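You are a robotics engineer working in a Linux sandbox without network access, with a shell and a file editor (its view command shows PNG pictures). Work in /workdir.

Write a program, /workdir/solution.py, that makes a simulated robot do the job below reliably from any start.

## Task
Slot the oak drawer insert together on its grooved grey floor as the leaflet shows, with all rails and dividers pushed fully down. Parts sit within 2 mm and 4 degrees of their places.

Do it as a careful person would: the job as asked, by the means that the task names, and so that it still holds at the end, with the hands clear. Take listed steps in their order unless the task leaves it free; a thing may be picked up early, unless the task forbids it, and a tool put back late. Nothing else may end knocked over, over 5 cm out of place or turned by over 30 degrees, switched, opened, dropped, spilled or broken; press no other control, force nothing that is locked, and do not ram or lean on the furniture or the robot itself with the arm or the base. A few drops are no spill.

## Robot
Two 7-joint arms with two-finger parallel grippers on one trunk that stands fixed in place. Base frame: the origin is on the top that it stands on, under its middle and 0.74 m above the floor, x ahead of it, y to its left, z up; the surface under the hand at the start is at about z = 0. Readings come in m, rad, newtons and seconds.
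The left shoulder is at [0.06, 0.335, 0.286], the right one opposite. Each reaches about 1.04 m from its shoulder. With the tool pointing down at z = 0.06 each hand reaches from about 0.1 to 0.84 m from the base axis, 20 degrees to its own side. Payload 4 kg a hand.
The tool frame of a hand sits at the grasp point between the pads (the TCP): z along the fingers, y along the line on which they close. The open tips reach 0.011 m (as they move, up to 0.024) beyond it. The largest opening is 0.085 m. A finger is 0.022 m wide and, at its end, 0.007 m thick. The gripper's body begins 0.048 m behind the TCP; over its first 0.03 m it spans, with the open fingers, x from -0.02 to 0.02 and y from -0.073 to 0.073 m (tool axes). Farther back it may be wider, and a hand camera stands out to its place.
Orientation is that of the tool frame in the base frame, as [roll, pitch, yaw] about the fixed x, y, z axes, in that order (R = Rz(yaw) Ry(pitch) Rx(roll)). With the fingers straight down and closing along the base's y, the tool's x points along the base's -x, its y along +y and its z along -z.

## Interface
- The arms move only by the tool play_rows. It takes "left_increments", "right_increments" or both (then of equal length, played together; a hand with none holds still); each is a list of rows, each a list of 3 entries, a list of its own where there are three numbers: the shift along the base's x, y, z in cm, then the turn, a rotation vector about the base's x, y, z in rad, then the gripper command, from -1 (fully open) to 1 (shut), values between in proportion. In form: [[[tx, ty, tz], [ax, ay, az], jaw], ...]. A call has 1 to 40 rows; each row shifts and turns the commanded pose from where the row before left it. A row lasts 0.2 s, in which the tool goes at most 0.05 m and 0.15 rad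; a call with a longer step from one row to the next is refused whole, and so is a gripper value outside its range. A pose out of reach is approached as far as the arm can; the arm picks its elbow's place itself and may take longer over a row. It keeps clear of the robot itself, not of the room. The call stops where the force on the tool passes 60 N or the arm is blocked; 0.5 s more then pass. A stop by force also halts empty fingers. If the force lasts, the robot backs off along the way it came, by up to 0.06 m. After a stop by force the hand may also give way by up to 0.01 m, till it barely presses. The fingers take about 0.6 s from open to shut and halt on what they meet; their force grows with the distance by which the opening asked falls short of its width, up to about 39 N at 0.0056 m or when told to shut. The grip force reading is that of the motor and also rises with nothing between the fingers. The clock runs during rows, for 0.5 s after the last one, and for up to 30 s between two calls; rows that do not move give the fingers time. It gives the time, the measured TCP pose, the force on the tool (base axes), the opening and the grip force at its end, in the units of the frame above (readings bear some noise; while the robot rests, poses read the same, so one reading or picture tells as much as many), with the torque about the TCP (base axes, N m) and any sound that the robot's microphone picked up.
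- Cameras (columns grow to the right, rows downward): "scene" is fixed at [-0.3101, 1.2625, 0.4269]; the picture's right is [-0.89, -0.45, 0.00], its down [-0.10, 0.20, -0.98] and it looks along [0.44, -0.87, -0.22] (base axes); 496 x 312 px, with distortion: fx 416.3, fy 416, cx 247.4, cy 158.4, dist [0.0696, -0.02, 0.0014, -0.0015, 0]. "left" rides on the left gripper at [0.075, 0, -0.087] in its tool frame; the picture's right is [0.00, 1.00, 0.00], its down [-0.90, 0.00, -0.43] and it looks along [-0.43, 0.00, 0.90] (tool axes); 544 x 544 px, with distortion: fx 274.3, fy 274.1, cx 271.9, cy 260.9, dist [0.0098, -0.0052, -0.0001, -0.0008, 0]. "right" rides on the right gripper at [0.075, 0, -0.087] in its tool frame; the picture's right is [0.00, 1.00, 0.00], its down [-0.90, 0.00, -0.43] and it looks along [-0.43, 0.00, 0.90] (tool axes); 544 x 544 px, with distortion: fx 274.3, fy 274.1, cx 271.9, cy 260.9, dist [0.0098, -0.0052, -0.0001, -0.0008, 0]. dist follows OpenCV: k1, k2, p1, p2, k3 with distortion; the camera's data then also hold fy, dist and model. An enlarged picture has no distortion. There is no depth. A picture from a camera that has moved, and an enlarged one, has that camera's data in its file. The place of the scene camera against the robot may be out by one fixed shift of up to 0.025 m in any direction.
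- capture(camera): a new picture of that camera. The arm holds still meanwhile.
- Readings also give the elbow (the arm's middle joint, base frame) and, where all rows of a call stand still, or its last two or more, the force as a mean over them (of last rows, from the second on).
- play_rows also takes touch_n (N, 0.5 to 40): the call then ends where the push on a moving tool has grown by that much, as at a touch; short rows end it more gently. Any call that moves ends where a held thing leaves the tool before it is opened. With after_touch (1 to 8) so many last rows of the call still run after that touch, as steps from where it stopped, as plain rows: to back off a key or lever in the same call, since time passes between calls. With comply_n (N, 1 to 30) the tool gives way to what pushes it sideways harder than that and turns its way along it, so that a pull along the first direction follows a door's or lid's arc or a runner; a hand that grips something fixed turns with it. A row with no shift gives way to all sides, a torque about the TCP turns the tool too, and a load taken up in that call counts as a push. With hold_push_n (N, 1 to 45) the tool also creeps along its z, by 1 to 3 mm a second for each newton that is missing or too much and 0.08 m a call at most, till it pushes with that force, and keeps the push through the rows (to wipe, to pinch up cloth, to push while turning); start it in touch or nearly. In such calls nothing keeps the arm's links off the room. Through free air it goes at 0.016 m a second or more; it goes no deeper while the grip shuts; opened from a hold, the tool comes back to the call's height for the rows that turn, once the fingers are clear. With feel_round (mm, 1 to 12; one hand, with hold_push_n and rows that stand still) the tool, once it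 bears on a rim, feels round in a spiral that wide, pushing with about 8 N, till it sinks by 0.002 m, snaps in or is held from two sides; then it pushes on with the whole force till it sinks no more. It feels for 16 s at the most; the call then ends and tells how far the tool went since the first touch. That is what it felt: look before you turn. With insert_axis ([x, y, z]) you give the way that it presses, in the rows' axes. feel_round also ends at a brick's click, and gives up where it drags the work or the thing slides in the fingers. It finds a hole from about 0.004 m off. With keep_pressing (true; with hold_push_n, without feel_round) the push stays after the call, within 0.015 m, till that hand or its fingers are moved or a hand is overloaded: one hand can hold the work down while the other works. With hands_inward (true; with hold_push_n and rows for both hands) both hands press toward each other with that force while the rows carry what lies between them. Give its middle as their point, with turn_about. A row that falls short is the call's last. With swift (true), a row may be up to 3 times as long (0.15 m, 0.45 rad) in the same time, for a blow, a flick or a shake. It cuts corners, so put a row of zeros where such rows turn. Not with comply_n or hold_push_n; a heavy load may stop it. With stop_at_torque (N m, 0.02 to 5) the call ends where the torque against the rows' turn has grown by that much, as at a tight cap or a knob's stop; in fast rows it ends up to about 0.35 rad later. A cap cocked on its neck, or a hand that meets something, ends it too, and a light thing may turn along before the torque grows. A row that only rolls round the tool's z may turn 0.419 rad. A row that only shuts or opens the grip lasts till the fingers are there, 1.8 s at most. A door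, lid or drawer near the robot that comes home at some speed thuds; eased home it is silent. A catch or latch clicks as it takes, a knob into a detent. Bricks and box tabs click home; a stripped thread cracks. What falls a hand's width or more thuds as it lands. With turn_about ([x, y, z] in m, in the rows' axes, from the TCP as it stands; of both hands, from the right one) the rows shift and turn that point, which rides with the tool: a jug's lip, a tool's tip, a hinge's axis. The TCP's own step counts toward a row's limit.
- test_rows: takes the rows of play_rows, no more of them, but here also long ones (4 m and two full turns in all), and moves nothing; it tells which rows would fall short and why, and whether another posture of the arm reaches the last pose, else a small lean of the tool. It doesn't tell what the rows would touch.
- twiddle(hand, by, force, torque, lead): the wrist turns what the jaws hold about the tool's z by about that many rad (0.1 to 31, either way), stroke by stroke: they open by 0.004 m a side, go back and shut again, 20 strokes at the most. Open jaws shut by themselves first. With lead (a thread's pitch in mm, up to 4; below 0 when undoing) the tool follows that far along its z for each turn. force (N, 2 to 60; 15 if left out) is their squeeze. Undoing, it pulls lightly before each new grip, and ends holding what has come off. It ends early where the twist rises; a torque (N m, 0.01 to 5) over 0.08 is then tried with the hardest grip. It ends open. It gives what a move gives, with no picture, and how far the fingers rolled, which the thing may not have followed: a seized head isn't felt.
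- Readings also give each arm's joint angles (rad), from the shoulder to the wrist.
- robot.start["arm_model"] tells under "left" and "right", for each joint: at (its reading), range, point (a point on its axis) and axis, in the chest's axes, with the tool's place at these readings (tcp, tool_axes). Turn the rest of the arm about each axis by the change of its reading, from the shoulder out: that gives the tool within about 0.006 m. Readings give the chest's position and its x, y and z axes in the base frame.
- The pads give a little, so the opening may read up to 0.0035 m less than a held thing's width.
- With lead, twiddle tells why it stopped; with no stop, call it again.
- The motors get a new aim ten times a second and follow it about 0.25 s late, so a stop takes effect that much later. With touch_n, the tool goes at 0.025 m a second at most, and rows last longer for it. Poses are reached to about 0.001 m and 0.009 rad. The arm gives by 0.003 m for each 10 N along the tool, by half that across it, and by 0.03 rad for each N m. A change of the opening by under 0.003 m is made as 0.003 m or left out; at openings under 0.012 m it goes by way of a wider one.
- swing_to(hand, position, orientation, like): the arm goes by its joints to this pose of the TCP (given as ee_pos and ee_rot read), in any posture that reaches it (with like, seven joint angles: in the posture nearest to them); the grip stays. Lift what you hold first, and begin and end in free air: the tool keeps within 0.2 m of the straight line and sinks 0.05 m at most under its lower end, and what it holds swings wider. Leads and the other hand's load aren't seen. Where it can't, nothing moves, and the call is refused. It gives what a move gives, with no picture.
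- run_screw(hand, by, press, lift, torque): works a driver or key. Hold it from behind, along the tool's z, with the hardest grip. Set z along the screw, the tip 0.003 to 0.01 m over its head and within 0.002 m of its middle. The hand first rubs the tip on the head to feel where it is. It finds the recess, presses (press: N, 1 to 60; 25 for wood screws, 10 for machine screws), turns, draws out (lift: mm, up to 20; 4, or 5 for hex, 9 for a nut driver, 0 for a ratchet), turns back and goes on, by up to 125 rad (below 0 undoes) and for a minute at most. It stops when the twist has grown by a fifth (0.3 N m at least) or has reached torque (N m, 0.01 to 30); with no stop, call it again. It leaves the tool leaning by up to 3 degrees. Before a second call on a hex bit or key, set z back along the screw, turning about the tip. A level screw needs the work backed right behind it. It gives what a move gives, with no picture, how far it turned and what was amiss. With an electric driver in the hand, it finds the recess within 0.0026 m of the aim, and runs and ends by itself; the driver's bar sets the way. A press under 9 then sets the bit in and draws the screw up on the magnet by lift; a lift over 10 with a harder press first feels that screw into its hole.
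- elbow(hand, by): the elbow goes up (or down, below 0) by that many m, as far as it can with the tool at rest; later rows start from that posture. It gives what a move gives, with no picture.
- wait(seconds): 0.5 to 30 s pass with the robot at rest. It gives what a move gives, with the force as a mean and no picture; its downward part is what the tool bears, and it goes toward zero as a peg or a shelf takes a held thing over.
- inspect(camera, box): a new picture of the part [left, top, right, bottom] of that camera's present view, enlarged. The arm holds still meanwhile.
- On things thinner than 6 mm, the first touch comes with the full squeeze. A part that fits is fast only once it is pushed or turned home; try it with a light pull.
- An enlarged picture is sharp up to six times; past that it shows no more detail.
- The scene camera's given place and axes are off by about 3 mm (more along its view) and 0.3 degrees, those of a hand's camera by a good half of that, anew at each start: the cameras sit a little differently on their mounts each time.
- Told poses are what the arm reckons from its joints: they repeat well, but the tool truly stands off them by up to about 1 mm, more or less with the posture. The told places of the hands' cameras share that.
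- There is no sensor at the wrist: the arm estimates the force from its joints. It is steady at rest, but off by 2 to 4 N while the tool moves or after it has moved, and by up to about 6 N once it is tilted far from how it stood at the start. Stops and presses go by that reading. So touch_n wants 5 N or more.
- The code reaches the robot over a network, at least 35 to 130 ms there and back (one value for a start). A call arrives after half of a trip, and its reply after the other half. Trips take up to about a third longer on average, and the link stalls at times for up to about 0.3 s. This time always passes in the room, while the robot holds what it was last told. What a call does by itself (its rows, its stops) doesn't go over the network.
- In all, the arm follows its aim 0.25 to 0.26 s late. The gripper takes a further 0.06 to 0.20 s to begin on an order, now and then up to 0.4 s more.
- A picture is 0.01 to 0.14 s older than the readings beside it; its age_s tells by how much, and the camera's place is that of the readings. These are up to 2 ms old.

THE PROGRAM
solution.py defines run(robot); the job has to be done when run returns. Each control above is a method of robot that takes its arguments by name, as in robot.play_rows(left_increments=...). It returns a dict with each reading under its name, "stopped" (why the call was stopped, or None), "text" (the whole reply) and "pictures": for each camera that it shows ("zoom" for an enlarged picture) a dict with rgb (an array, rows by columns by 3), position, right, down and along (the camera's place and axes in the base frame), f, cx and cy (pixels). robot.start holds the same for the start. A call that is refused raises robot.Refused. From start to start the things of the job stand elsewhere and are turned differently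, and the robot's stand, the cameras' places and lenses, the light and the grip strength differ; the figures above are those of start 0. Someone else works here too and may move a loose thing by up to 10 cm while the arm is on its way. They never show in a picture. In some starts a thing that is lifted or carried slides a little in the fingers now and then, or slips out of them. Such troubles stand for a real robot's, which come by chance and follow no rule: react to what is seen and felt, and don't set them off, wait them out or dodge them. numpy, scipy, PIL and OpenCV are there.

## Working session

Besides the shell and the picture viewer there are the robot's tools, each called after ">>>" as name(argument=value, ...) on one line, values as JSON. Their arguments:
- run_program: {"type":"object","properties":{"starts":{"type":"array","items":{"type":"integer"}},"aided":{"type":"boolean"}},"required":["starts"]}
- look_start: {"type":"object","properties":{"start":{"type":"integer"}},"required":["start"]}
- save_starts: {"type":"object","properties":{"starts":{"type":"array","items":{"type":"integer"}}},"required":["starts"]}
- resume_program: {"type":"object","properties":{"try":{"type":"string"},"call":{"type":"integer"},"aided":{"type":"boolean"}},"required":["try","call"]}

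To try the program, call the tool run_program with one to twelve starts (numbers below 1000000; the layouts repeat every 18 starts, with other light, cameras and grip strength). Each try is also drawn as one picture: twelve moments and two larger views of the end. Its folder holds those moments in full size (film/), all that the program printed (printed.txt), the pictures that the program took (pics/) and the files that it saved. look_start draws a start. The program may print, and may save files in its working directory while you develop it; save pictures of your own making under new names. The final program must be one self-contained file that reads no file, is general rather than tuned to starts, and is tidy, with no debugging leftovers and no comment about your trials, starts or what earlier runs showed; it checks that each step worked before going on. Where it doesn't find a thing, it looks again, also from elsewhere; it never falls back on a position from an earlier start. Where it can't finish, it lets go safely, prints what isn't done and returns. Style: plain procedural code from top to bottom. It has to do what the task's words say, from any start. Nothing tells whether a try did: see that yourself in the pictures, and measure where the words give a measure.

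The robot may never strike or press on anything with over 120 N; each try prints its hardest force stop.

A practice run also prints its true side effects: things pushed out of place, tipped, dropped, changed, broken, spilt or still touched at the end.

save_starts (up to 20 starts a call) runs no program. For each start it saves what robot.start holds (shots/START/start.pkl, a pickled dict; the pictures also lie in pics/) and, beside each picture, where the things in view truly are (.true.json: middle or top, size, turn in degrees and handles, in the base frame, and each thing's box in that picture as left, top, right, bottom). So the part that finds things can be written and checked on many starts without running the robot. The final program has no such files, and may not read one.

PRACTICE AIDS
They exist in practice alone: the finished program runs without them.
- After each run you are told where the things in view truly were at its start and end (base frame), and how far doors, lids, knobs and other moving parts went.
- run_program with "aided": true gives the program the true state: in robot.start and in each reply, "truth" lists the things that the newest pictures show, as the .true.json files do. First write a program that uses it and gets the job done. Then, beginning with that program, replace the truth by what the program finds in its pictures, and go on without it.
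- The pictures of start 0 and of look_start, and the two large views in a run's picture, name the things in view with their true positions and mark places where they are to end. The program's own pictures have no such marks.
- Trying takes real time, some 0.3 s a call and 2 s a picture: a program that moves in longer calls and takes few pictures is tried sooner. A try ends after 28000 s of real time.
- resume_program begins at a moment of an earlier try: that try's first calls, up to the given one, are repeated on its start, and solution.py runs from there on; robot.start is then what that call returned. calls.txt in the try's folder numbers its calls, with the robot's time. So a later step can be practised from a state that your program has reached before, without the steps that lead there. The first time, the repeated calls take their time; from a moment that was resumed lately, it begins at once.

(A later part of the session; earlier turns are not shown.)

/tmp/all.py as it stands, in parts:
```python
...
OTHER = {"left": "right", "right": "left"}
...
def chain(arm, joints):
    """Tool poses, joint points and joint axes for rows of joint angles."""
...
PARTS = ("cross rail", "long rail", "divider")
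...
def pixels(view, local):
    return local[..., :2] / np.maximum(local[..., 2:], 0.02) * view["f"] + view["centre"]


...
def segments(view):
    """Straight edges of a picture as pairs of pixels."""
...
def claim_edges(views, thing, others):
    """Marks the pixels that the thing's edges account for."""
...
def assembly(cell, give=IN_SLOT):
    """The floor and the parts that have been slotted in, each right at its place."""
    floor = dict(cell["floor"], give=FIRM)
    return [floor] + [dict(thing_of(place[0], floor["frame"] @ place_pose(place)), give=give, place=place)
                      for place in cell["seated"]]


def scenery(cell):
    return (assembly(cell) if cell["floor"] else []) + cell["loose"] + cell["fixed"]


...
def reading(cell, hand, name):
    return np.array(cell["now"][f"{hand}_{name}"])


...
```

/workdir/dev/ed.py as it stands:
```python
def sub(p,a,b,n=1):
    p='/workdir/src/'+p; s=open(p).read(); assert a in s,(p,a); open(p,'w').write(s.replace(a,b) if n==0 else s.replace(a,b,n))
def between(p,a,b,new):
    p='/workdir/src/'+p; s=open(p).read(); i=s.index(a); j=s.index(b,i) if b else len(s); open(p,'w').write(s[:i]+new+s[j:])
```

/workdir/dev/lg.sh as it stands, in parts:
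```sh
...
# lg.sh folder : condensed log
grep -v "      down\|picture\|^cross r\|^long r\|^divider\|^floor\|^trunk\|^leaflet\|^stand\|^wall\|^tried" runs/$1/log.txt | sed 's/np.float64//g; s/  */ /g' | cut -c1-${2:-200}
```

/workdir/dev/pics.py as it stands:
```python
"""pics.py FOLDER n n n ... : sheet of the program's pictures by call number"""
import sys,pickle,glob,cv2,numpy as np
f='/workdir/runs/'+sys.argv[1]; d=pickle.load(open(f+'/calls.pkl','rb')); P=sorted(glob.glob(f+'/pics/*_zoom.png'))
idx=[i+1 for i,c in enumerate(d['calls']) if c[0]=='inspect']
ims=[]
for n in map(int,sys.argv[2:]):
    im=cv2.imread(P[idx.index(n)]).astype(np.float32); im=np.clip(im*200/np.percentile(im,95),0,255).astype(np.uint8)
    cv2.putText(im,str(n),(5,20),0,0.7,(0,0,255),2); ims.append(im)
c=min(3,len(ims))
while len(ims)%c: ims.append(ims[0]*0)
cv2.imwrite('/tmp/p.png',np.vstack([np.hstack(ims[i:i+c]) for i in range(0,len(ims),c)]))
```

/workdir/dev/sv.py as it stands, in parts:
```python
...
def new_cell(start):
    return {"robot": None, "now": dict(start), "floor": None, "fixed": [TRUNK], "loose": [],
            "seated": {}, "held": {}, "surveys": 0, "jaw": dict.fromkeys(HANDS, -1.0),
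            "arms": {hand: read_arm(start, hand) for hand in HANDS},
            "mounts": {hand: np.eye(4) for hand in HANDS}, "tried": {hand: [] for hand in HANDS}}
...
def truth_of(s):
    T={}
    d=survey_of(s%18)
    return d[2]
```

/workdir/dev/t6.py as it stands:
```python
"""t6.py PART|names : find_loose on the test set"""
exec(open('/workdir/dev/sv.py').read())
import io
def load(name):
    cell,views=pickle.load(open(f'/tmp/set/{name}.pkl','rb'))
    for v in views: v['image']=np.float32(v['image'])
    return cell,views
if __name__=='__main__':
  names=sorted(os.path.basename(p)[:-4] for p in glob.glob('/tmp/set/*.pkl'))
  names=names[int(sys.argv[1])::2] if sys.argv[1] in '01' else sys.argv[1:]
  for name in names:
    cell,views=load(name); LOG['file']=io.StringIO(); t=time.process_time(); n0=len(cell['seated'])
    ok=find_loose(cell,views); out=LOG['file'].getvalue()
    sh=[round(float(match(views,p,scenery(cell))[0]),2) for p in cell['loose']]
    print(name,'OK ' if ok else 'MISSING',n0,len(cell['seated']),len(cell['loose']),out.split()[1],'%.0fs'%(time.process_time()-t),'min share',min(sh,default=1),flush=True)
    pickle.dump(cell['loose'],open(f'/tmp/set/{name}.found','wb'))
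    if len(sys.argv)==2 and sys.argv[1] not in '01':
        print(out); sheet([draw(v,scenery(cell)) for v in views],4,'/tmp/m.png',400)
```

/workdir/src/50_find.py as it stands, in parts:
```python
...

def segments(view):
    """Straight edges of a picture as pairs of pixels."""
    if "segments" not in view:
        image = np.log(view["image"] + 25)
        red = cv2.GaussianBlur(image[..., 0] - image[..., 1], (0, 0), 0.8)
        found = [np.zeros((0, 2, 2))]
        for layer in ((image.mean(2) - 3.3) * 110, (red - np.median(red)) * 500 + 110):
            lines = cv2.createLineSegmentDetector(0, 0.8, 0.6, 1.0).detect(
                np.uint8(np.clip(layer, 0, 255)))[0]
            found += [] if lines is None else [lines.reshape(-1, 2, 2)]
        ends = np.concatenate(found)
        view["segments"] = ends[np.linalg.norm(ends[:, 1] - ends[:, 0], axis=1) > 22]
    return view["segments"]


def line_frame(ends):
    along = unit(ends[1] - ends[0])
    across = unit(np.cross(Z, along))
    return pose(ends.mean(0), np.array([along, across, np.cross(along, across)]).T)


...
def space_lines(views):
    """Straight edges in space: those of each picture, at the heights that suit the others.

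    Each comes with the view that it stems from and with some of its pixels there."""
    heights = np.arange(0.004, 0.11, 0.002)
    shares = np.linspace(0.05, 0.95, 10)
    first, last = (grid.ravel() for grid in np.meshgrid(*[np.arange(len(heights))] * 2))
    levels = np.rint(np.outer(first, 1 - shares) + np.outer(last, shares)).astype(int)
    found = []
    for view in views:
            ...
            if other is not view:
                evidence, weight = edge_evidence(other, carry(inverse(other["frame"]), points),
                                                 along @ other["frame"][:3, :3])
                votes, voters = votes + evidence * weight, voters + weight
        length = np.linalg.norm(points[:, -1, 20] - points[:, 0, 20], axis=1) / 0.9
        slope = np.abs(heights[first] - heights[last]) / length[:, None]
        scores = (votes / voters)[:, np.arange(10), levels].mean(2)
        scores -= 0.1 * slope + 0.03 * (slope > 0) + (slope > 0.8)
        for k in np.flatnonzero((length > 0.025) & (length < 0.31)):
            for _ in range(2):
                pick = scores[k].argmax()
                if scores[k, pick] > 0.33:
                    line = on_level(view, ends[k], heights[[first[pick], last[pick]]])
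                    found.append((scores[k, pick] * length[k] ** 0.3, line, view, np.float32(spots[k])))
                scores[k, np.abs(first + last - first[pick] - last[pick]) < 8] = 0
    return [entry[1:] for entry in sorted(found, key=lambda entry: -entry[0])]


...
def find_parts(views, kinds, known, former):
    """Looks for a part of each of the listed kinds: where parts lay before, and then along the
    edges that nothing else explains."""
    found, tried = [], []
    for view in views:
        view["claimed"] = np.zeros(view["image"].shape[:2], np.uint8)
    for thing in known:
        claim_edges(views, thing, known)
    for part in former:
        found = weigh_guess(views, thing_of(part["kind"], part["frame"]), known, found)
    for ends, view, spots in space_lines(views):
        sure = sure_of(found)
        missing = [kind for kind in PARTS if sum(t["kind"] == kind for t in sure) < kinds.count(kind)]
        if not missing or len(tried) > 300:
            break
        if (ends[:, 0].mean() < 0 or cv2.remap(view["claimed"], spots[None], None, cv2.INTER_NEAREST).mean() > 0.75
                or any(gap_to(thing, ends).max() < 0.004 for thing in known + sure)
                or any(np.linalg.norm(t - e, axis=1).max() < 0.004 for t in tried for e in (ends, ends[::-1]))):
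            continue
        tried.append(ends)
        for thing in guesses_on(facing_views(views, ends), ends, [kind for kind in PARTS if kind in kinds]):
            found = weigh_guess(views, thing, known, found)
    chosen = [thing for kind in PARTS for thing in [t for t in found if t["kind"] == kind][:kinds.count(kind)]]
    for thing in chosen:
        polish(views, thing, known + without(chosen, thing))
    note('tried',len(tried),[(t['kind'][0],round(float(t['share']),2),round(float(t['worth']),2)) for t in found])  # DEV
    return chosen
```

View /tmp/m.png

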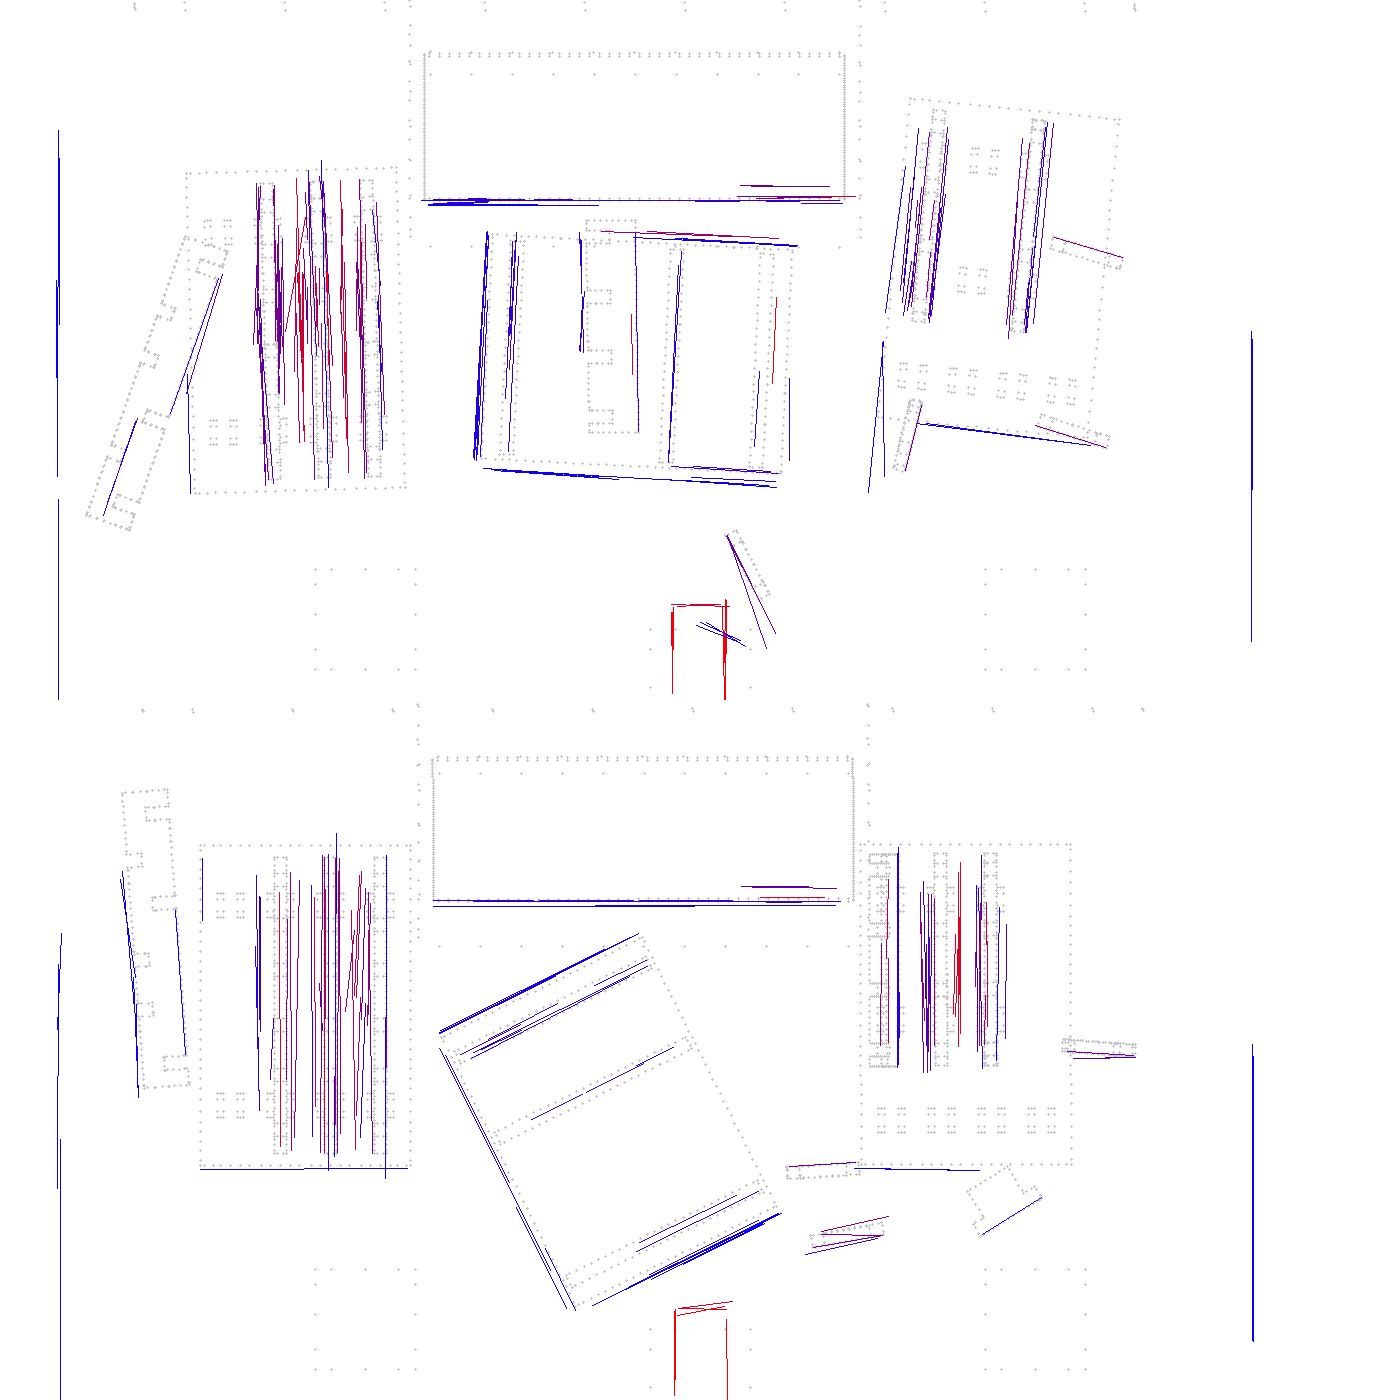

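```bash
cd /workdir && cat > /tmp/a.py <<'E'
exec(open('/workdir/dev/t6.py').read().split("if __name__")[0])
for p in sorted(glob.glob('/tmp/set/*.found'))[::3]:
    name=os.path.basename(p)[:-6]; cell,views=load(name); parts=pickle.load(open(p,'rb')); cell['loose']=parts
    res={}
    for grp,things in (('div',[t for t in parts if t['kind']=='divider']),('rail',[t for t in parts if t['kind']!='divider']),('all',parts+assembly(cell)[1:])):
        for v in views: v['claimed']=np.zeros((544,544),np.uint8)
        for t in things: claim_edges(views,t,scenery(cell))
        A=[];B=[]
        for v in views:
            im=np.log(v['image']+25); red=cv2.GaussianBlur(im[...,0]-im[...,1],(0,0),1.2); red=cv2.dilate(red-np.median(red),np.ones((5,5)))
            e=segments(v); sp=np.float32(e[:,:1]+np.linspace(.05,.95,10)[:,None]*(e[:,1:]-e[:,:1]))
            r=cv2.remap(red,sp,None,cv2.INTER_NEAREST).mean(1); c=cv2.remap(v['claimed'],sp,None,cv2.INTER_NEAREST).mean(1)
            A+=list(r[c>.85]); B+=list(r[c<.3])
        res[grp]=(A,B)
    print(name,'div',np.percentile(res['div'][0],[1,5,20]),'rail',np.percentile(res['rail'][0] or [0],[1,5,20]),'other',np.percentile(res['all'][1],[50,70,90]),len(res['all'][1]))
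E
python3 /tmp/a.py
```

```text
010_start10_005 div [0.035 0.056 0.073] rail [0.067 0.082 0.095] other [-0.005  0.017  0.061] 1377
010_start14_005 div [0.051 0.059 0.092] rail [0.059 0.069 0.087] other [0.    0.033 0.099] 1752
010_start14_092 div [0.044 0.064 0.094] rail [0.057 0.071 0.087] other [0.001 0.036 0.099] 1787
010_start2_160 div [0.022 0.031 0.058] rail [0.051 0.063 0.079] other [0.001 0.033 0.058] 1676
012_start11_005 div [0.028 0.032 0.065] rail [0.054 0.07  0.089] other [-0.002  0.021  0.065] 1576
012_start3_006 div [0.046 0.059 0.079] rail [0.062 0.076 0.087] other [-0.004  0.016  0.056] 1468
013_start18_438 div [0.041 0.052 0.08 ] rail [0. 0. 0.] other [0.005 0.038 0.073] 1860
013_start20_465 div [0.021 0.038 0.069] rail [0. 0. 0.] other [-0.002  0.036  0.063] 1560
013_start25_005 div [0.049 0.062 0.092] rail [0.064 0.075 0.091] other [0.001 0.035 0.086] 1801
013_start25_158 div [0.056 0.065 0.09 ] rail [0.064 0.073 0.091] other [0.002 0.039 0.091] 1923
013_start25_391 div [0.057 0.064 0.09 ] rail [0.064 0.074 0.092] other [0.002 0.037 0.091] 1935
013_start33_005 div [0.039 0.052 0.073] rail [0.064 0.08  0.09 ] other [-0.002  0.022  0.079] 1571
old_03 div [0.045 0.057 0.072] rail [0.067 0.077 0.088] other [-0.005  0.014  0.06 ] 1424
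```

```bash
cd /workdir && cat > /tmp/e.py <<'E'
exec(open('/workdir/dev/ed.py').read())
between('50_find.py','def segments(view):','def line_frame','''def redness(view):
    """How much redder each pixel is than most of the picture; the parts' wood is redder."""
    image = np.log(view["image"] + 25)
    red = cv2.GaussianBlur(image[..., 0] - image[..., 1], (0, 0), 0.8)
    return red - np.median(red)


def sample(image, spots):
    return cv2.remap(image, np.float32(spots), None, cv2.INTER_NEAREST)


def segments(view):
    """Straight edges of a picture as pairs of pixels."""
    if "segments" not in view:
        found = [np.zeros((0, 2, 2))]
        for layer in ((np.log(view["image"] + 25).mean(2) - 3.3) * 110, redness(view) * 500 + 110):
            lines = cv2.createLineSegmentDetector(0, 0.8, 0.6, 1.0).detect(
                np.uint8(np.clip(layer, 0, 255)))[0]
            found += [] if lines is None else [lines.reshape(-1, 2, 2)]
        ends = np.concatenate(found)
        view["segments"] = ends[np.linalg.norm(ends[:, 1] - ends[:, 0], axis=1) > 22]
    return view["segments"]


''')
sub('50_find.py','"""Straight edges in space: those of each picture, at the heights that suit the others.','"""Wooden edges in space: those of each picture, at the heights that suit the others.')
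sub('50_find.py','''        for k in np.flatnonzero((length > 0.025) & (length < 0.31)):
''','''        wooden = sample(cv2.dilate(redness(view), np.ones((5, 5))), spots).mean(1) > 0.045
        for k in np.flatnonzero(wooden & (length > 0.025) & (length < 0.31)):
''')
sub('50_find.py','line, view, np.float32(spots[k])))','line, view, spots[k]))')
sub('50_find.py','''cv2.remap(view["claimed"], spots[None], None, cv2.INTER_NEAREST).mean() > 0.75''','''sample(view["claimed"], spots[None]).mean() > 0.65''')
E
python3 /tmp/e.py; (python3 dev/t6.py 0 > /tmp/mk0.log 2>&1 &) ; timeout 575 python3 dev/t6.py 1 > /tmp/mk1.log 2>&1; sleep 3; sort /tmp/mk0.log /tmp/mk1.log | awk '{printf "%s %s %s/%s %s %s | ", $1,$2,$4,$6,$7,$10; if (NR%2==0) print ""}'
```

```text
010_start10_005 OK 0/27 16s 0.83 | 010_start10_206 OK 5/7 11s 0.78 | 
010_start10_244 OK 5/7 11s 0.8 | 010_start14_005 OK 0/64 25s 0.86 | 
010_start14_031 OK 0/56 22s 0.82 | 010_start14_065 OK 0/60 23s 0.83 | 
010_start14_092 OK 0/58 23s 0.82 | 010_start14_118 OK 0/67 25s 0.83 | 
010_start2_005 OK 0/29 18s 0.77 | 010_start2_160 OK 4/7 11s 0.78 | 
010_start2_280 OK 6/5 10s 0.82 | 010_start3_005 OK 0/28 17s 0.83 | 
012_start11_005 OK 0/15 15s 0.78 | 012_start11_071 OK 0/17 16s 0.76 | 
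012_start16_005 OK 0/20 16s 0.8 | 012_start3_006 OK 0/26 17s 0.84 | 
012_start6_005 OK 0/19 15s 0.79 | 013_start18_005 OK 0/29 17s 0.84 | 
013_start18_438 OK 10/1 8s 0.93 | 013_start20_005 OK 0/13 14s 0.78 | 
013_start20_046 OK 1/14 14s 0.78 | 013_start20_465 OK 10/3 9s 0.87 | 
013_start20_509 OK 10/3 9s 0.85 | 013_start22_005 OK 0/15 14s 0.82 | 
013_start25_005 OK 0/66 23s 0.84 | 013_start25_031 OK 0/46 20s 0.83 | 
013_start25_069 OK 0/101 33s 0.82 | 013_start25_096 OK 0/85 25s 0.84 | 
013_start25_132 OK 0/48 20s 0.83 | 013_start25_158 OK 0/95 31s 0.81 | 
013_start25_195 OK 0/63 23s 0.84 | 013_start25_221 OK 0/57 22s 0.83 | 
013_start25_278 OK 0/93 28s 0.81 | 013_start25_305 OK 0/69 23s 0.84 | 
013_start25_365 OK 0/85 25s 0.81 | 013_start25_391 OK 0/56 21s 0.82 | 
013_start25_472 OK 2/70 22s 0.83 | 013_start25_583 OK 4/48 15s 0.82 | 
013_start25_609 OK 4/60 18s 0.81 | 013_start28_005 OK 0/31 16s 0.85 | 
013_start30_005 OK 0/22 15s 0.81 | 013_start33_005 OK 0/13 14s 0.79 | 
013_start33_260 OK 6/5 10s 0.81 | 013_start35_005 OK 0/15 14s 0.83 | 
old_00 OK 0/16 12s 0.8 | old_01 OK 0/27 14s 0.79 | 
old_02 OK 0/21 14s 0.76 | old_03 OK 0/22 14s 0.81 | 
old_04 OK 0/17 13s 0.76 | old_05 OK 0/45 18s 0.82 | 
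old_06 OK 0/22 14s 0.76 | old_07 OK 0/48 16s 0.83 | 
old_08 OK 0/53 17s 0.77 | old_09 OK 0/37 16s 0.79 | 
old_10 OK 0/21 13s 0.82 | old_11 OK 0/18 13s 0.77 | 
old_12 OK 0/13 13s 0.74 | old_13 OK 0/24 13s 0.86 | 
old_14 OK 0/50 18s 0.86 | old_15 OK 0/16 13s 0.84 | 
old_16 OK 0/23 14s 0.8 | old_17 OK 0/26 14s 0.82 | 
```

```bash
cd /workdir; cat > /tmp/a.py <<'E'
exec(open('/workdir/dev/t6.py').read().split("if __name__")[0])
import re
TR={s:truth_of(s) for s in range(18)}
pickle.dump(TR,open('/workdir/dev/truths.pkl','wb'))
for p in sorted(glob.glob('/tmp/set/*.found')):
    name=os.path.basename(p)[:-6]
    if name.startswith('old'): s=int(name[4:])
    elif name[-3:] in('005','006'): s=int(re.search(r'start(\d+)',name)[1])%18
    else: continue
    parts=pickle.load(open(p,'rb')); worst=[0,0,0]
    for t in TR[s]:
        k=NAMES.get(t['name'])
        if k not in PARTS: continue
        c=np.array(t['centre']); F=min([x for x in parts if x['kind']==k],key=lambda x:np.linalg.norm(x['frame'][:3,3]-c))['frame']
        yaw=np.degrees(np.arctan2(F[1,0],F[0,0])); tilt=np.degrees(np.arccos(np.clip(F[2,2],-1,1))); dy=(yaw-t['yaw']+180)%360-180
        if k!='long rail': dy=(dy+90)%180-90
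        worst=np.maximum(worst,[np.linalg.norm(F[:3,3]-c)*1000,abs(dy),abs(tilt-t['tilt'])])
    if (worst>[2.2,1.5,2]).any(): print(name,worst)
E
python3 /tmp/a.py; grep -n -B6 -A3 REFUSED runs/01*/log.txt | sed 's/np.float64//g; s/  */ /g' | cut -c1-200
```

```text
010_start14_005 [2.232 0.504 0.859]
013_start33_005 [2.239 0.651 0.632]
old_08 [2.607 0.654 0.987]
runs/013_start20/log.txt-611- sight [-0.95 0.01 0.79] mm [-1.6 1.3 -5.2] mrad 0.91 [('f', 0.93, 0.11), ('c', 0.6, 0.59)]
runs/013_start20/log.txt-612- at grasp [-0.31 0.07 -0.34] mm [ 3.6 -3.4 0.5] mrad [-0.2 0. 1.7]
runs/013_start20/log.txt-613- closed 0.0473 36.4 [-0.2 0. 1.8]
runs/013_start20/log.txt-614- [picture 498 left ]
runs/013_start20/log.txt-615- grip [ 0.56 -0.4 0.27] mm [-2.9 -0.2 0. ] mrad [0.83 0.17]
runs/013_start20/log.txt-616-== meeting [ 0.3994 -0.0624 0.1682] [-0. -0.6947 -0.7193]
runs/013_start20/log.txt:617: REFUSED swing_to it found no way there; nothing moved
runs/013_start20/log.txt-618-!! TROUBLE it found no way there; nothing moved
runs/013_start20/log.txt-619-== aside left divider [390. -40. 6.] yaw 0.00 tilt 90.00 0.25
runs/013_start20/log.txt-620- travel left [ 0.3894 -0.0331 0.1142] [0.0004 0.0038] [ 0. -0. 0. 0. -0. -0. 0.] 818.5
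--
runs/013_start25/log.txt-534- [picture 349 left ]
runs/013_start25/log.txt-535- sight [1.13 1.16 0.19] mm [ 3.5 -0.4 5.7] mrad 0.83 [('f', 0.89, 0.46), ('c', 0.8, 0.49), ('c', 0.86, 0.35), ('d', 0.81, 0.22), ('d', 0.87, 0.17), ('c', 0.65, 1.83)]
runs/013_start25/log.txt-536- at grasp [-0.09 -0. -0.45] mm [-4.4 -5.8 -3.3] mrad [ 0.1 3.3 -2.7]
runs/013_start25/log.txt-537- closed 0.0121 40.9 [-0.1 2.7 -2.5]
runs/013_start25/log.txt-538- travel right [ 0.25 -0.62 0.35] [0.0004 0.0021] [ 0.1 -0. 0.1 0. -0. 0. 0. ] 1103.6
runs/013_start25/log.txt-539-== slot left ('cross rail', 35, 0) 0.0 0.026000000000000002
runs/013_start25/log.txt:540: REFUSED swing_to it found no way there; nothing moved
runs/013_start25/log.txt-541-!! TROUBLE it found no way there; nothing moved
runs/013_start25/log.txt-542-== aside left cross rail [ 190. -240. 24.5] yaw -90.00 tilt 0.00 0.22
runs/013_start25/log.txt-543- travel left [ 0.19 -0.18 0.1432] [0.0005 0.0069] [-0. 0. -0. -0. 0. 0. -0.] 1110.6
```

```bash
cd /workdir && cat > /tmp/a.py <<'E'
exec(open('/workdir/dev/sv.py').read())
rows=[]
for f in sorted(os.listdir('/workdir/runs')):
    if f<'012': continue
    d=pickle.load(open(f'/workdir/runs/{f}/calls.pkl','rb')); cell=new_cell(d['start'])
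    for i,(name,k,r) in enumerate(d['calls']):
        if name=='swing_to':
            h=k['hand']; q0=reading(cell,h,'joint angles'); q1=np.array(k['like']); arm=cell['arms'][h]
            T,P,A=chain(arm,np.linspace(q0,q1,40)); p=T[:,:3,3]
            dev=np.linalg.norm(p-np.linspace(p[0],p[-1],40),axis=1).max(); sink=min(p[0,2],p[-1,2])-p[:,2].min()
            # self distance: other hand
            o=OTHER[h]; To,Po,_=chain(cell['arms'][o],reading(cell,o,'joint angles')[None])
            dist=np.linalg.norm(p-To[0,:3,3],axis=1).min()
            rows.append((f,i+1,isinstance(r,str),h,dev,sink,p[:,2].min(),np.abs(q1-q0).max(),dist,P[:,5,2].min(),np.abs(q1-q0)[6],np.abs(q1-q0)[4]))
            if isinstance(r,str): print(f,i+1,q0,q1,'\n',p[::8],'\n',T[::8,:3,2],'\n',T[::8,:3,0],arm['range'].T, reading(cell,o,'ee_pos'))
        if not isinstance(r,str): cell['now'].update(r)
for r in rows:
    if r[2]: print(r[:4],np.array(r[4:]))
A=np.array([r[4:] for r in rows if not r[2]]); print(len(A),A.max(0),A.min(0))
print(A[(A[:,6]>1.3)&(A[:,2]<0.2)])
E
python3 /tmp/a.py
```

```text
013_start20 499 [ 0.817  0.63  -0.044  1.599  0.031  0.901  0.7  ] [ 0.479  0.517  0.     2.035 -1.357  0.683 -0.899] 
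 [[ 0.39  -0.045  0.125]
 [ 0.356 -0.049  0.121]
 [ 0.34  -0.061  0.129]
 [ 0.344 -0.071  0.143]
 [ 0.368 -0.073  0.158]] 
 [[ 0.007 -0.01  -1.   ]
 [-0.142 -0.154 -0.978]
 [-0.216 -0.321 -0.922]
 [-0.208 -0.486 -0.849]
 [-0.123 -0.621 -0.774]] 
 [[-0.001 -1.     0.01 ]
 [ 0.56  -0.827  0.049]
 [ 0.925 -0.369 -0.088]
 [ 0.922  0.192 -0.336]
 [ 0.534  0.616 -0.579]] [[-3.054 -2.199 -3.054  0.035 -3.054 -2.042 -3.054]
 [ 3.054  2.199  3.054  2.531  3.054  2.042  3.054]] [ 0.25  -0.619  0.35 ]
013_start25 356 [ 0.728  0.529 -0.065  1.99  -1.557  0.51   0.606] [ 0.751  0.493  0.     1.751 -0.001  0.898  2.442] 
 [[ 0.34  -0.17   0.179]
 [ 0.317 -0.157  0.176]
 [ 0.306 -0.126  0.164]
 [ 0.313 -0.081  0.152]
 [ 0.342 -0.026  0.145]] 
 [[-0.004 -0.718 -0.696]
 [-0.111 -0.656 -0.747]
 [-0.177 -0.537 -0.825]
 [-0.182 -0.373 -0.91 ]
 [-0.115 -0.179 -0.977]] 
 [[ 1.     0.005 -0.011]
 [ 0.779 -0.524  0.345]
 [ 0.213 -0.839  0.501]
 [-0.433 -0.801  0.415]
 [-0.885 -0.427  0.182]] [[-3.054 -2.199 -3.054  0.035 -3.054 -2.042 -3.054]
 [ 3.054  2.199  3.054  2.531  3.054  2.042  3.054]] [ 0.25 -0.62  0.35]
('013_start20', 499, True, 'left') [0.058 0.004 0.121 1.599 0.589 0.391 1.599 1.388]
('013_start25', 356, True, 'left') [0.067 0.006 0.145 1.836 0.49  0.394 1.836 1.556]
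907 [0.149 0.035 0.391 4.622 1.231 0.69  4.622 1.951] [0.    0.    0.086 0.124 0.084 0.31  0.006 0.   ]
[[0.031 0.    0.119 2.589 1.044 0.428 2.589 0.059]
 [0.    0.    0.119 3.097 1.218 0.428 3.097 0.047]
 [0.001 0.    0.118 2.97  1.218 0.414 2.97  0.167]
 [0.    0.    0.119 3.139 1.216 0.427 3.139 0.008]
 [0.012 0.004 0.114 2.666 1.212 0.413 2.666 0.462]
 [0.    0.    0.117 3.145 1.223 0.414 3.145 0.001]
 [0.005 0.    0.153 1.478 0.502 0.463 1.478 0.009]
 [0.005 0.    0.151 1.487 0.581 0.46  1.487 0.   ]
 [0.041 0.    0.151 1.797 0.48  0.461 1.797 0.004]
 [0.085 0.    0.131 2.158 0.488 0.441 2.158 0.014]
 [0.021 0.    0.152 2.476 0.713 0.461 2.476 0.001]
 [0.002 0.    0.132 3.539 0.645 0.442 3.539 0.434]
 [0.015 0.    0.131 2.241 0.595 0.441 2.241 0.338]
 [0.014 0.    0.132 2.075 0.595 0.442 2.075 0.318]
 [0.091 0.008 0.127 2.119 0.326 0.344 2.119 1.749]
 [0.041 0.027 0.123 4.113 0.663 0.31  4.113 0.78 ]
 [0.002 0.    0.131 3.362 0.644 0.441 3.362 0.432]
 [0.112 0.    0.152 1.44  0.817 0.462 1.433 0.006]
 [0.096 0.    0.152 1.324 0.865 0.462 1.324 0.009]
 [0.028 0.    0.15  2.517 0.727 0.459 2.517 0.004]
 [0.109 0.    0.118 4.622 0.73  0.425 4.622 0.103]
 [0.017 0.002 0.129 3.075 1.02  0.394 3.075 0.504]
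 [0.004 0.    0.136 1.816 0.545 0.445 1.816 0.035]
 [0.018 0.    0.15  1.774 0.432 0.459 1.774 0.016]
 [0.032 0.    0.151 2.267 0.474 0.46  2.267 0.014]
 [0.053 0.    0.106 1.527 1.06  0.404 1.527 0.189]
 [0.004 0.    0.121 2.845 0.944 0.419 2.845 0.365]
 [0.028 0.    0.11  1.702 0.701 0.408 1.702 0.782]
 [0.    0.    0.114 3.105 0.632 0.424 3.105 0.028]
 [0.054 0.    0.095 1.669 0.654 0.405 1.669 0.033]
 [0.049 0.006 0.12  1.492 0.702 0.389 1.492 1.159]
 [0.017 0.    0.13  2.366 0.666 0.439 2.366 0.228]
 [0.045 0.    0.152 2.256 0.577 0.461 2.256 0.004]
 [0.008 0.    0.131 3.477 0.578 0.441 3.477 0.377]
 [0.032 0.    0.148 3.448 1.17  0.458 3.448 0.015]
 [0.019 0.    0.15  1.711 0.946 0.459 1.711 0.002]
 [0.012 0.    0.151 1.759 0.77  0.46  1.759 0.013]
 [0.017 0.    0.132 2.086 0.62  0.442 2.086 0.206]
 [0.017 0.    0.132 1.991 0.619 0.441 1.991 0.23 ]
 [0.101 0.    0.133 1.403 0.849 0.442 1.328 0.007]
 [0.102 0.    0.15  1.662 0.474 0.459 1.662 0.004]
 [0.017 0.    0.133 3.278 0.483 0.443 3.278 0.386]
 [0.017 0.    0.15  2.709 0.596 0.46  2.709 0.007]
 [0.045 0.014 0.145 4.211 0.61  0.398 4.211 0.695]
 [0.003 0.    0.14  3.388 0.593 0.449 3.388 0.4  ]
 [0.075 0.    0.155 2.088 0.703 0.464 2.088 0.035]
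 [0.023 0.    0.124 2.218 0.586 0.433 2.218 0.261]
 [0.041 0.005 0.119 1.87  0.589 0.394 1.87  0.915]
 [0.017 0.006 0.151 3.203 0.695 0.393 3.203 0.721]
 [0.087 0.    0.152 1.364 0.897 0.461 1.364 0.02 ]
 [0.065 0.    0.151 2.416 0.481 0.461 2.416 0.03 ]
 [0.052 0.    0.131 1.604 0.491 0.441 1.604 0.014]
 [0.062 0.    0.151 2.145 0.62  0.46  2.145 0.018]
 [0.032 0.    0.132 2.097 0.602 0.441 2.097 0.224]
 [0.006 0.    0.148 2.003 1.044 0.458 2.003 0.583]
 [0.029 0.    0.133 1.478 0.562 0.442 1.478 0.29 ]
 [0.015 0.    0.148 1.542 0.528 0.458 1.542 0.013]
 [0.016 0.    0.131 2.29  0.476 0.441 2.29  0.008]
 [0.049 0.    0.132 1.566 0.545 0.441 1.566 0.021]
 [0.031 0.    0.151 1.637 0.632 0.461 1.637 0.003]
 [0.042 0.    0.132 1.773 0.637 0.441 1.773 0.006]
 [0.045 0.    0.151 1.34  0.694 0.46  1.34  0.005]
 [0.012 0.    0.132 1.459 0.699 0.441 1.459 0.534]
 [0.016 0.    0.132 2.999 0.579 0.442 2.999 0.333]
 [0.041 0.    0.131 1.462 0.649 0.441 1.462 0.023]
 [0.038 0.    0.15  1.418 0.75  0.459 1.418 0.002]
 [0.02  0.    0.132 2.945 0.579 0.441 2.945 0.317]
 [0.03  0.    0.132 1.618 0.579 0.441 1.618 0.291]
 [0.093 0.    0.14  2.634 0.484 0.449 2.634 0.472]
 [0.04  0.    0.15  2.78  0.479 0.459 2.78  0.058]
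 [0.12  0.011 0.14  1.951 0.407 0.314 1.336 1.951]
 [0.113 0.    0.152 1.487 0.804 0.462 1.487 0.004]
 [0.004 0.    0.154 1.353 0.701 0.463 1.353 0.001]
 [0.004 0.    0.151 1.376 0.617 0.461 1.376 0.022]
 [0.021 0.    0.13  2.598 0.626 0.44  2.598 0.002]
 [0.039 0.    0.151 2.483 0.533 0.461 2.483 0.001]
 [0.051 0.    0.131 2.33  0.543 0.441 2.33  0.035]
 [0.013 0.    0.132 1.75  0.664 0.433 1.75  0.017]
 [0.026 0.005 0.12  3.096 1.013 0.394 3.096 0.89 ]
 [0.016 0.    0.135 1.892 0.464 0.443 1.892 0.306]
 [0.088 0.    0.132 1.316 0.891 0.441 1.316 0.016]
 [0.018 0.    0.15  2.767 0.436 0.46  2.767 0.002]
 [0.019 0.    0.133 3.516 0.446 0.442 3.516 0.297]
 [0.11  0.003 0.149 1.77  0.48  0.452 1.77  0.281]
 [0.033 0.013 0.138 4.241 0.575 0.393 4.241 0.901]
 [0.005 0.    0.131 3.67  0.548 0.441 3.67  0.256]
 [0.012 0.    0.131 2.242 0.554 0.44  2.242 0.25 ]
 [0.073 0.    0.129 1.381 0.738 0.439 1.381 0.02 ]
 [0.006 0.    0.151 2.001 0.381 0.452 2.001 0.373]
 [0.093 0.    0.131 4.507 0.667 0.44  4.507 0.005]
 [0.023 0.    0.15  2.043 0.855 0.46  2.043 0.052]
 [0.011 0.003 0.149 1.853 0.481 0.452 1.853 0.09 ]
 [0.094 0.    0.148 1.377 0.435 0.457 1.377 0.005]
 [0.047 0.    0.152 2.372 0.331 0.452 2.372 0.267]
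 [0.017 0.    0.124 1.503 0.62  0.425 1.503 0.074]]
```

```bash
cd /workdir && grep -n -B7 -A3 "TROUBLE" runs/013_start33/log.txt runs/013_start20/log.txt -h | sed 's/np.float64//g; s/  */ /g' | cut -c1-220; grep -h "  sight" runs/013*/log.txt | sed 's/.*mrad \([0-9.]*\).*/\1/' | sort -n | head -30 | tr '\n' ' '
```

```text
297- attempt 1 height -0.7
298-== take left long rail [310.8 591. 6.9] yaw 1.94 tilt 90.25 cost 5.45 at [-0.0398 -0.0222 0. ] way [-0.2474 0.9689 0. ] depth 0.007 opening 0.049999999999999996
299- travel left [0.2933 0.5909 0.1163] [0.0005 0.0043] [ 0. -0. 0. 0. -0. -0. 0.] 378.4
300- [picture 254 left ]
301- sight [ 0.24 0.84 -0.6 ] mm [-0.2 0.5 2.1] mrad 0.91 [('l', 0.79, 1.14)]
302- [picture 256 left ]
303- sight [-0.08 0.56 -0.88] mm [ 0.7 0.2 -1.1] mrad 0.15 [('l', 0.86, 0.68)]
304:!! TROUBLE a long rail is not where it was
305- travel left [0.25 0.62 0.35] [0.0004 0.0054] [ 0. -0. 0. 0. 0. -0. -0.] 385.5
306- travel right [ 0.393 -0.0591 0.3908] [0.0004 0.0061] [ 0. 0. -0. -0. 0. 0. -0.] 390.1
307- [picture 260 right ]
--
57-== slot right ('cross rail', 125, 0) 0.02 0.026000000000000002
58- travel right [ 0.4242 -0.0012 0.1727] [0.0007 0.0024] [-0. 0. -0. -0. 0. 0. -0.] 121.7
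59- travel right [0.4513 0.1464 0.1515] [0.0004 0.0036] [-0. 0. -0. -0. 0. 0. -0.] 124.1
60- [picture 42 right ]
61- grip [0.35 0.3 0.03] mm [-0.1 1.2 -0.9] mrad [0.85 0.36]
62- floor [ 0.07 -0.2 -0.28] mm [-2.9 1. -0.8] mrad 0.87 seat [0. 0. 0.] mm [0. 0. 0.] mrad
63- stopped stopped in row 4 (right hand): the held thing left the tool; the commanded pose is now the measured one
64:!! TROUBLE a cross rail slipped out of the fingers
65- travel right [ 0.393 -0.0591 0.3908] [0.0004 0.0075] [ 0. -0. 0. 0. -0. -0. 0.] 129.1
66- [picture 46 right ]
67- travel right [ 0.3923 -0.17 0.3865] [0.0003 0.0051] [ 0. -0. 0. 0. -0. 0. 0.] 131.9
--
552- [picture 456 right ]
553- grip [-0.3 -0.33 -1.13] mm [1.3 0.2 0.1] mrad [0.74 0.26]
554-== meeting [ 0.3997 -0.2979 0.1816] [ 0.0001 0.4987 -0.8668]
555- travel right [ 0.3997 -0.2979 0.1816] [0.0002 0.0054] [ 0. -0. 0. -0. 0. 0. -0.] 706.7
556- [picture 458 right ]
557- slide? 0.68 [ 0.93 -0.76 0.91] mm [-33.6 2.3 1. ] mrad [0.86 0.26]
558- grip [ 0.93 -0.76 0.91] mm [-33.6 2.3 1. ] mrad [0.86 0.26]
559:!! TROUBLE the other hand finds no hold on the part
560-== aside right divider [390. -40. 6.] yaw 180.00 tilt 90.00 0.35
561- travel right [ 0.3907 -0.0239 0.1103] [0.0004 0.0077] [-0. -0. -0. 0. 0. -0. -0.] 715.4
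562- travel right [ 0.393 -0.0591 0.3908] [0.0009 0.0037] [ 0. -0. 0. -0. -0. 0. 0.] 726.4
--
611- sight [-0.95 0.01 0.79] mm [-1.6 1.3 -5.2] mrad 0.91 [('f', 0.93, 0.11), ('c', 0.6, 0.59)]
612- at grasp [-0.31 0.07 -0.34] mm [ 3.6 -3.4 0.5] mrad [-0.2 0. 1.7]
613- closed 0.0473 36.4 [-0.2 0. 1.8]
614- [picture 498 left ]
615- grip [ 0.56 -0.4 0.27] mm [-2.9 -0.2 0. ] mrad [0.83 0.17]
616-== meeting [ 0.3994 -0.0624 0.1682] [-0. -0.6947 -0.7193]
617- REFUSED swing_to it found no way there; nothing moved
618:!! TROUBLE it found no way there; nothing moved
619-== aside left divider [390. -40. 6.] yaw 0.00 tilt 90.00 0.25
620- travel left [ 0.3894 -0.0331 0.1142] [0.0004 0.0038] [ 0. -0. 0. 0. -0. -0. 0.] 818.5
621- stopped stopped in row 3 (left hand): the force on the tool changed by as much as was asked; the commanded pose now lies on the row's line, as far along as the tool got
0.15 0.51 0.55 0.62 0.65 0.73 0.73 0.74 0.76 0.77 0.77 0.78 0.79 0.79 0.79 0.8 0.8 0.8 0.8 0.8 0.8 0.81 0.81 0.81 0.82 0.82 0.82 0.82 0.82 0.83 
```

```bash
cd /workdir && grep -B3 -A2 "mrad 0.5[15] \|mrad 0.6[25] " runs/013*/log.txt | grep -v "grip\|travel" | sed 's/np.float64//g; s/  */ /g' | cut -c1-220; python3 dev/pics.py 013_start33 254 256; cp /tmp/p.png /tmp/p1.png; python3 dev/pics.py 013_start20 456 458;  python3 -c "
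import cv2,numpy as np
cv2.imwrite('/tmp/p.png',np.vstack([cv2.imread('/tmp/p1.png'),cv2.imread('/tmp/p.png')]))"
```

```text
runs/013_start18/log.txt-== take right divider [ 400.5 -300.1 159.1] yaw -0.30 tilt 63.10 cost 0.18 at [0. 0. 0.0265] way [ 0. 0. -1.] depth 0.02 opening 0.026000000000000002
runs/013_start18/log.txt- [picture 477 right ]
runs/013_start18/log.txt: sight [ 0.09 0.94 -0.29] mm [ 1. -0.8 3.7] mrad 0.65 [('f', 0.84, 0.68), ('c', 0.86, 0.32), ('c', 0.78, 0.32), ('c', 0.83, 0.41), ('l', 0.79, 0.32), ('l', 0.94, 0.5), ('l', 0.79, 0.5), ('d', 0.8
runs/013_start18/log.txt- [picture 479 right ]
runs/013_start18/log.txt- sight [ 0.07 0.75 -0.19] mm [ 1.7 -0.8 2.1] mrad 0.77 [('f', 0.85, 0.67), ('c', 0.79, 0.35), ('c', 0.72, 0.31), ('c', 0.83, 0.42), ('l', 0.82, 0.42), ('l', 0.94, 0.48), ('l', 0.51, 0.06), ('l', 
--
runs/013_start20/log.txt- [picture 321 right ]
runs/013_start20/log.txt- sight [ 0.35 -0.58 0.66] mm [ 0.7 -0.8 -4.1] mrad 0.73 [('f', 0.89, 0.21), ('d', 0.84, 0.35), ('d', 0.62, 0.06), ('c', 0.55, 1.64)]
runs/013_start20/log.txt- [picture 323 right ]
runs/013_start20/log.txt: sight [ 0.33 -0.39 0.11] mm [ 1.8 0.7 -4.3] mrad 0.62 [('d', 0.83, 0.34), ('c', 0.5, 1.45)]
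runs/013_start20/log.txt- at grasp [-0.07 0.17 -0.16] mm [ 2.9 -2.3 1.5] mrad [ 1.1 -1.2 1.4]
runs/013_start20/log.txt- closed 0.0121 37.3 [ 1.2 -1.1 1.4]
--
runs/013_start20/log.txt-== take left divider [399.8 -82.6 160.5] yaw -179.94 tilt 48.49 cost 0.26 at [0. 0. 0.0265] way [ 0. 0. -1.] depth 0.02 opening 0.026000000000000002
runs/013_start20/log.txt- [picture 549 left ]
runs/013_start20/log.txt: sight [-0.87 -1.98 -0.27] mm [-1.3 2.6 2.5] mrad 0.55 [('f', 0.76, 0.23), ('c', 0.78, 0.06), ('l', 0.77, 0.24), ('c', 0.58, 2.81)]
runs/013_start20/log.txt- [picture 551 left ]
runs/013_start20/log.txt: sight [-0.75 -1.71 -0.32] mm [-1.5 2.1 6.1] mrad 0.51 [('c', 0.6, 2.6)]
runs/013_start20/log.txt- at grasp [0.14 0.15 1.04] mm [ 2.3 -6.5 -0.4] mrad [ 2.7 -0.5 -1.6]
runs/013_start20/log.txt- closed 0.0121 37.3 [ 2.5 -0.9 -0.1]
```

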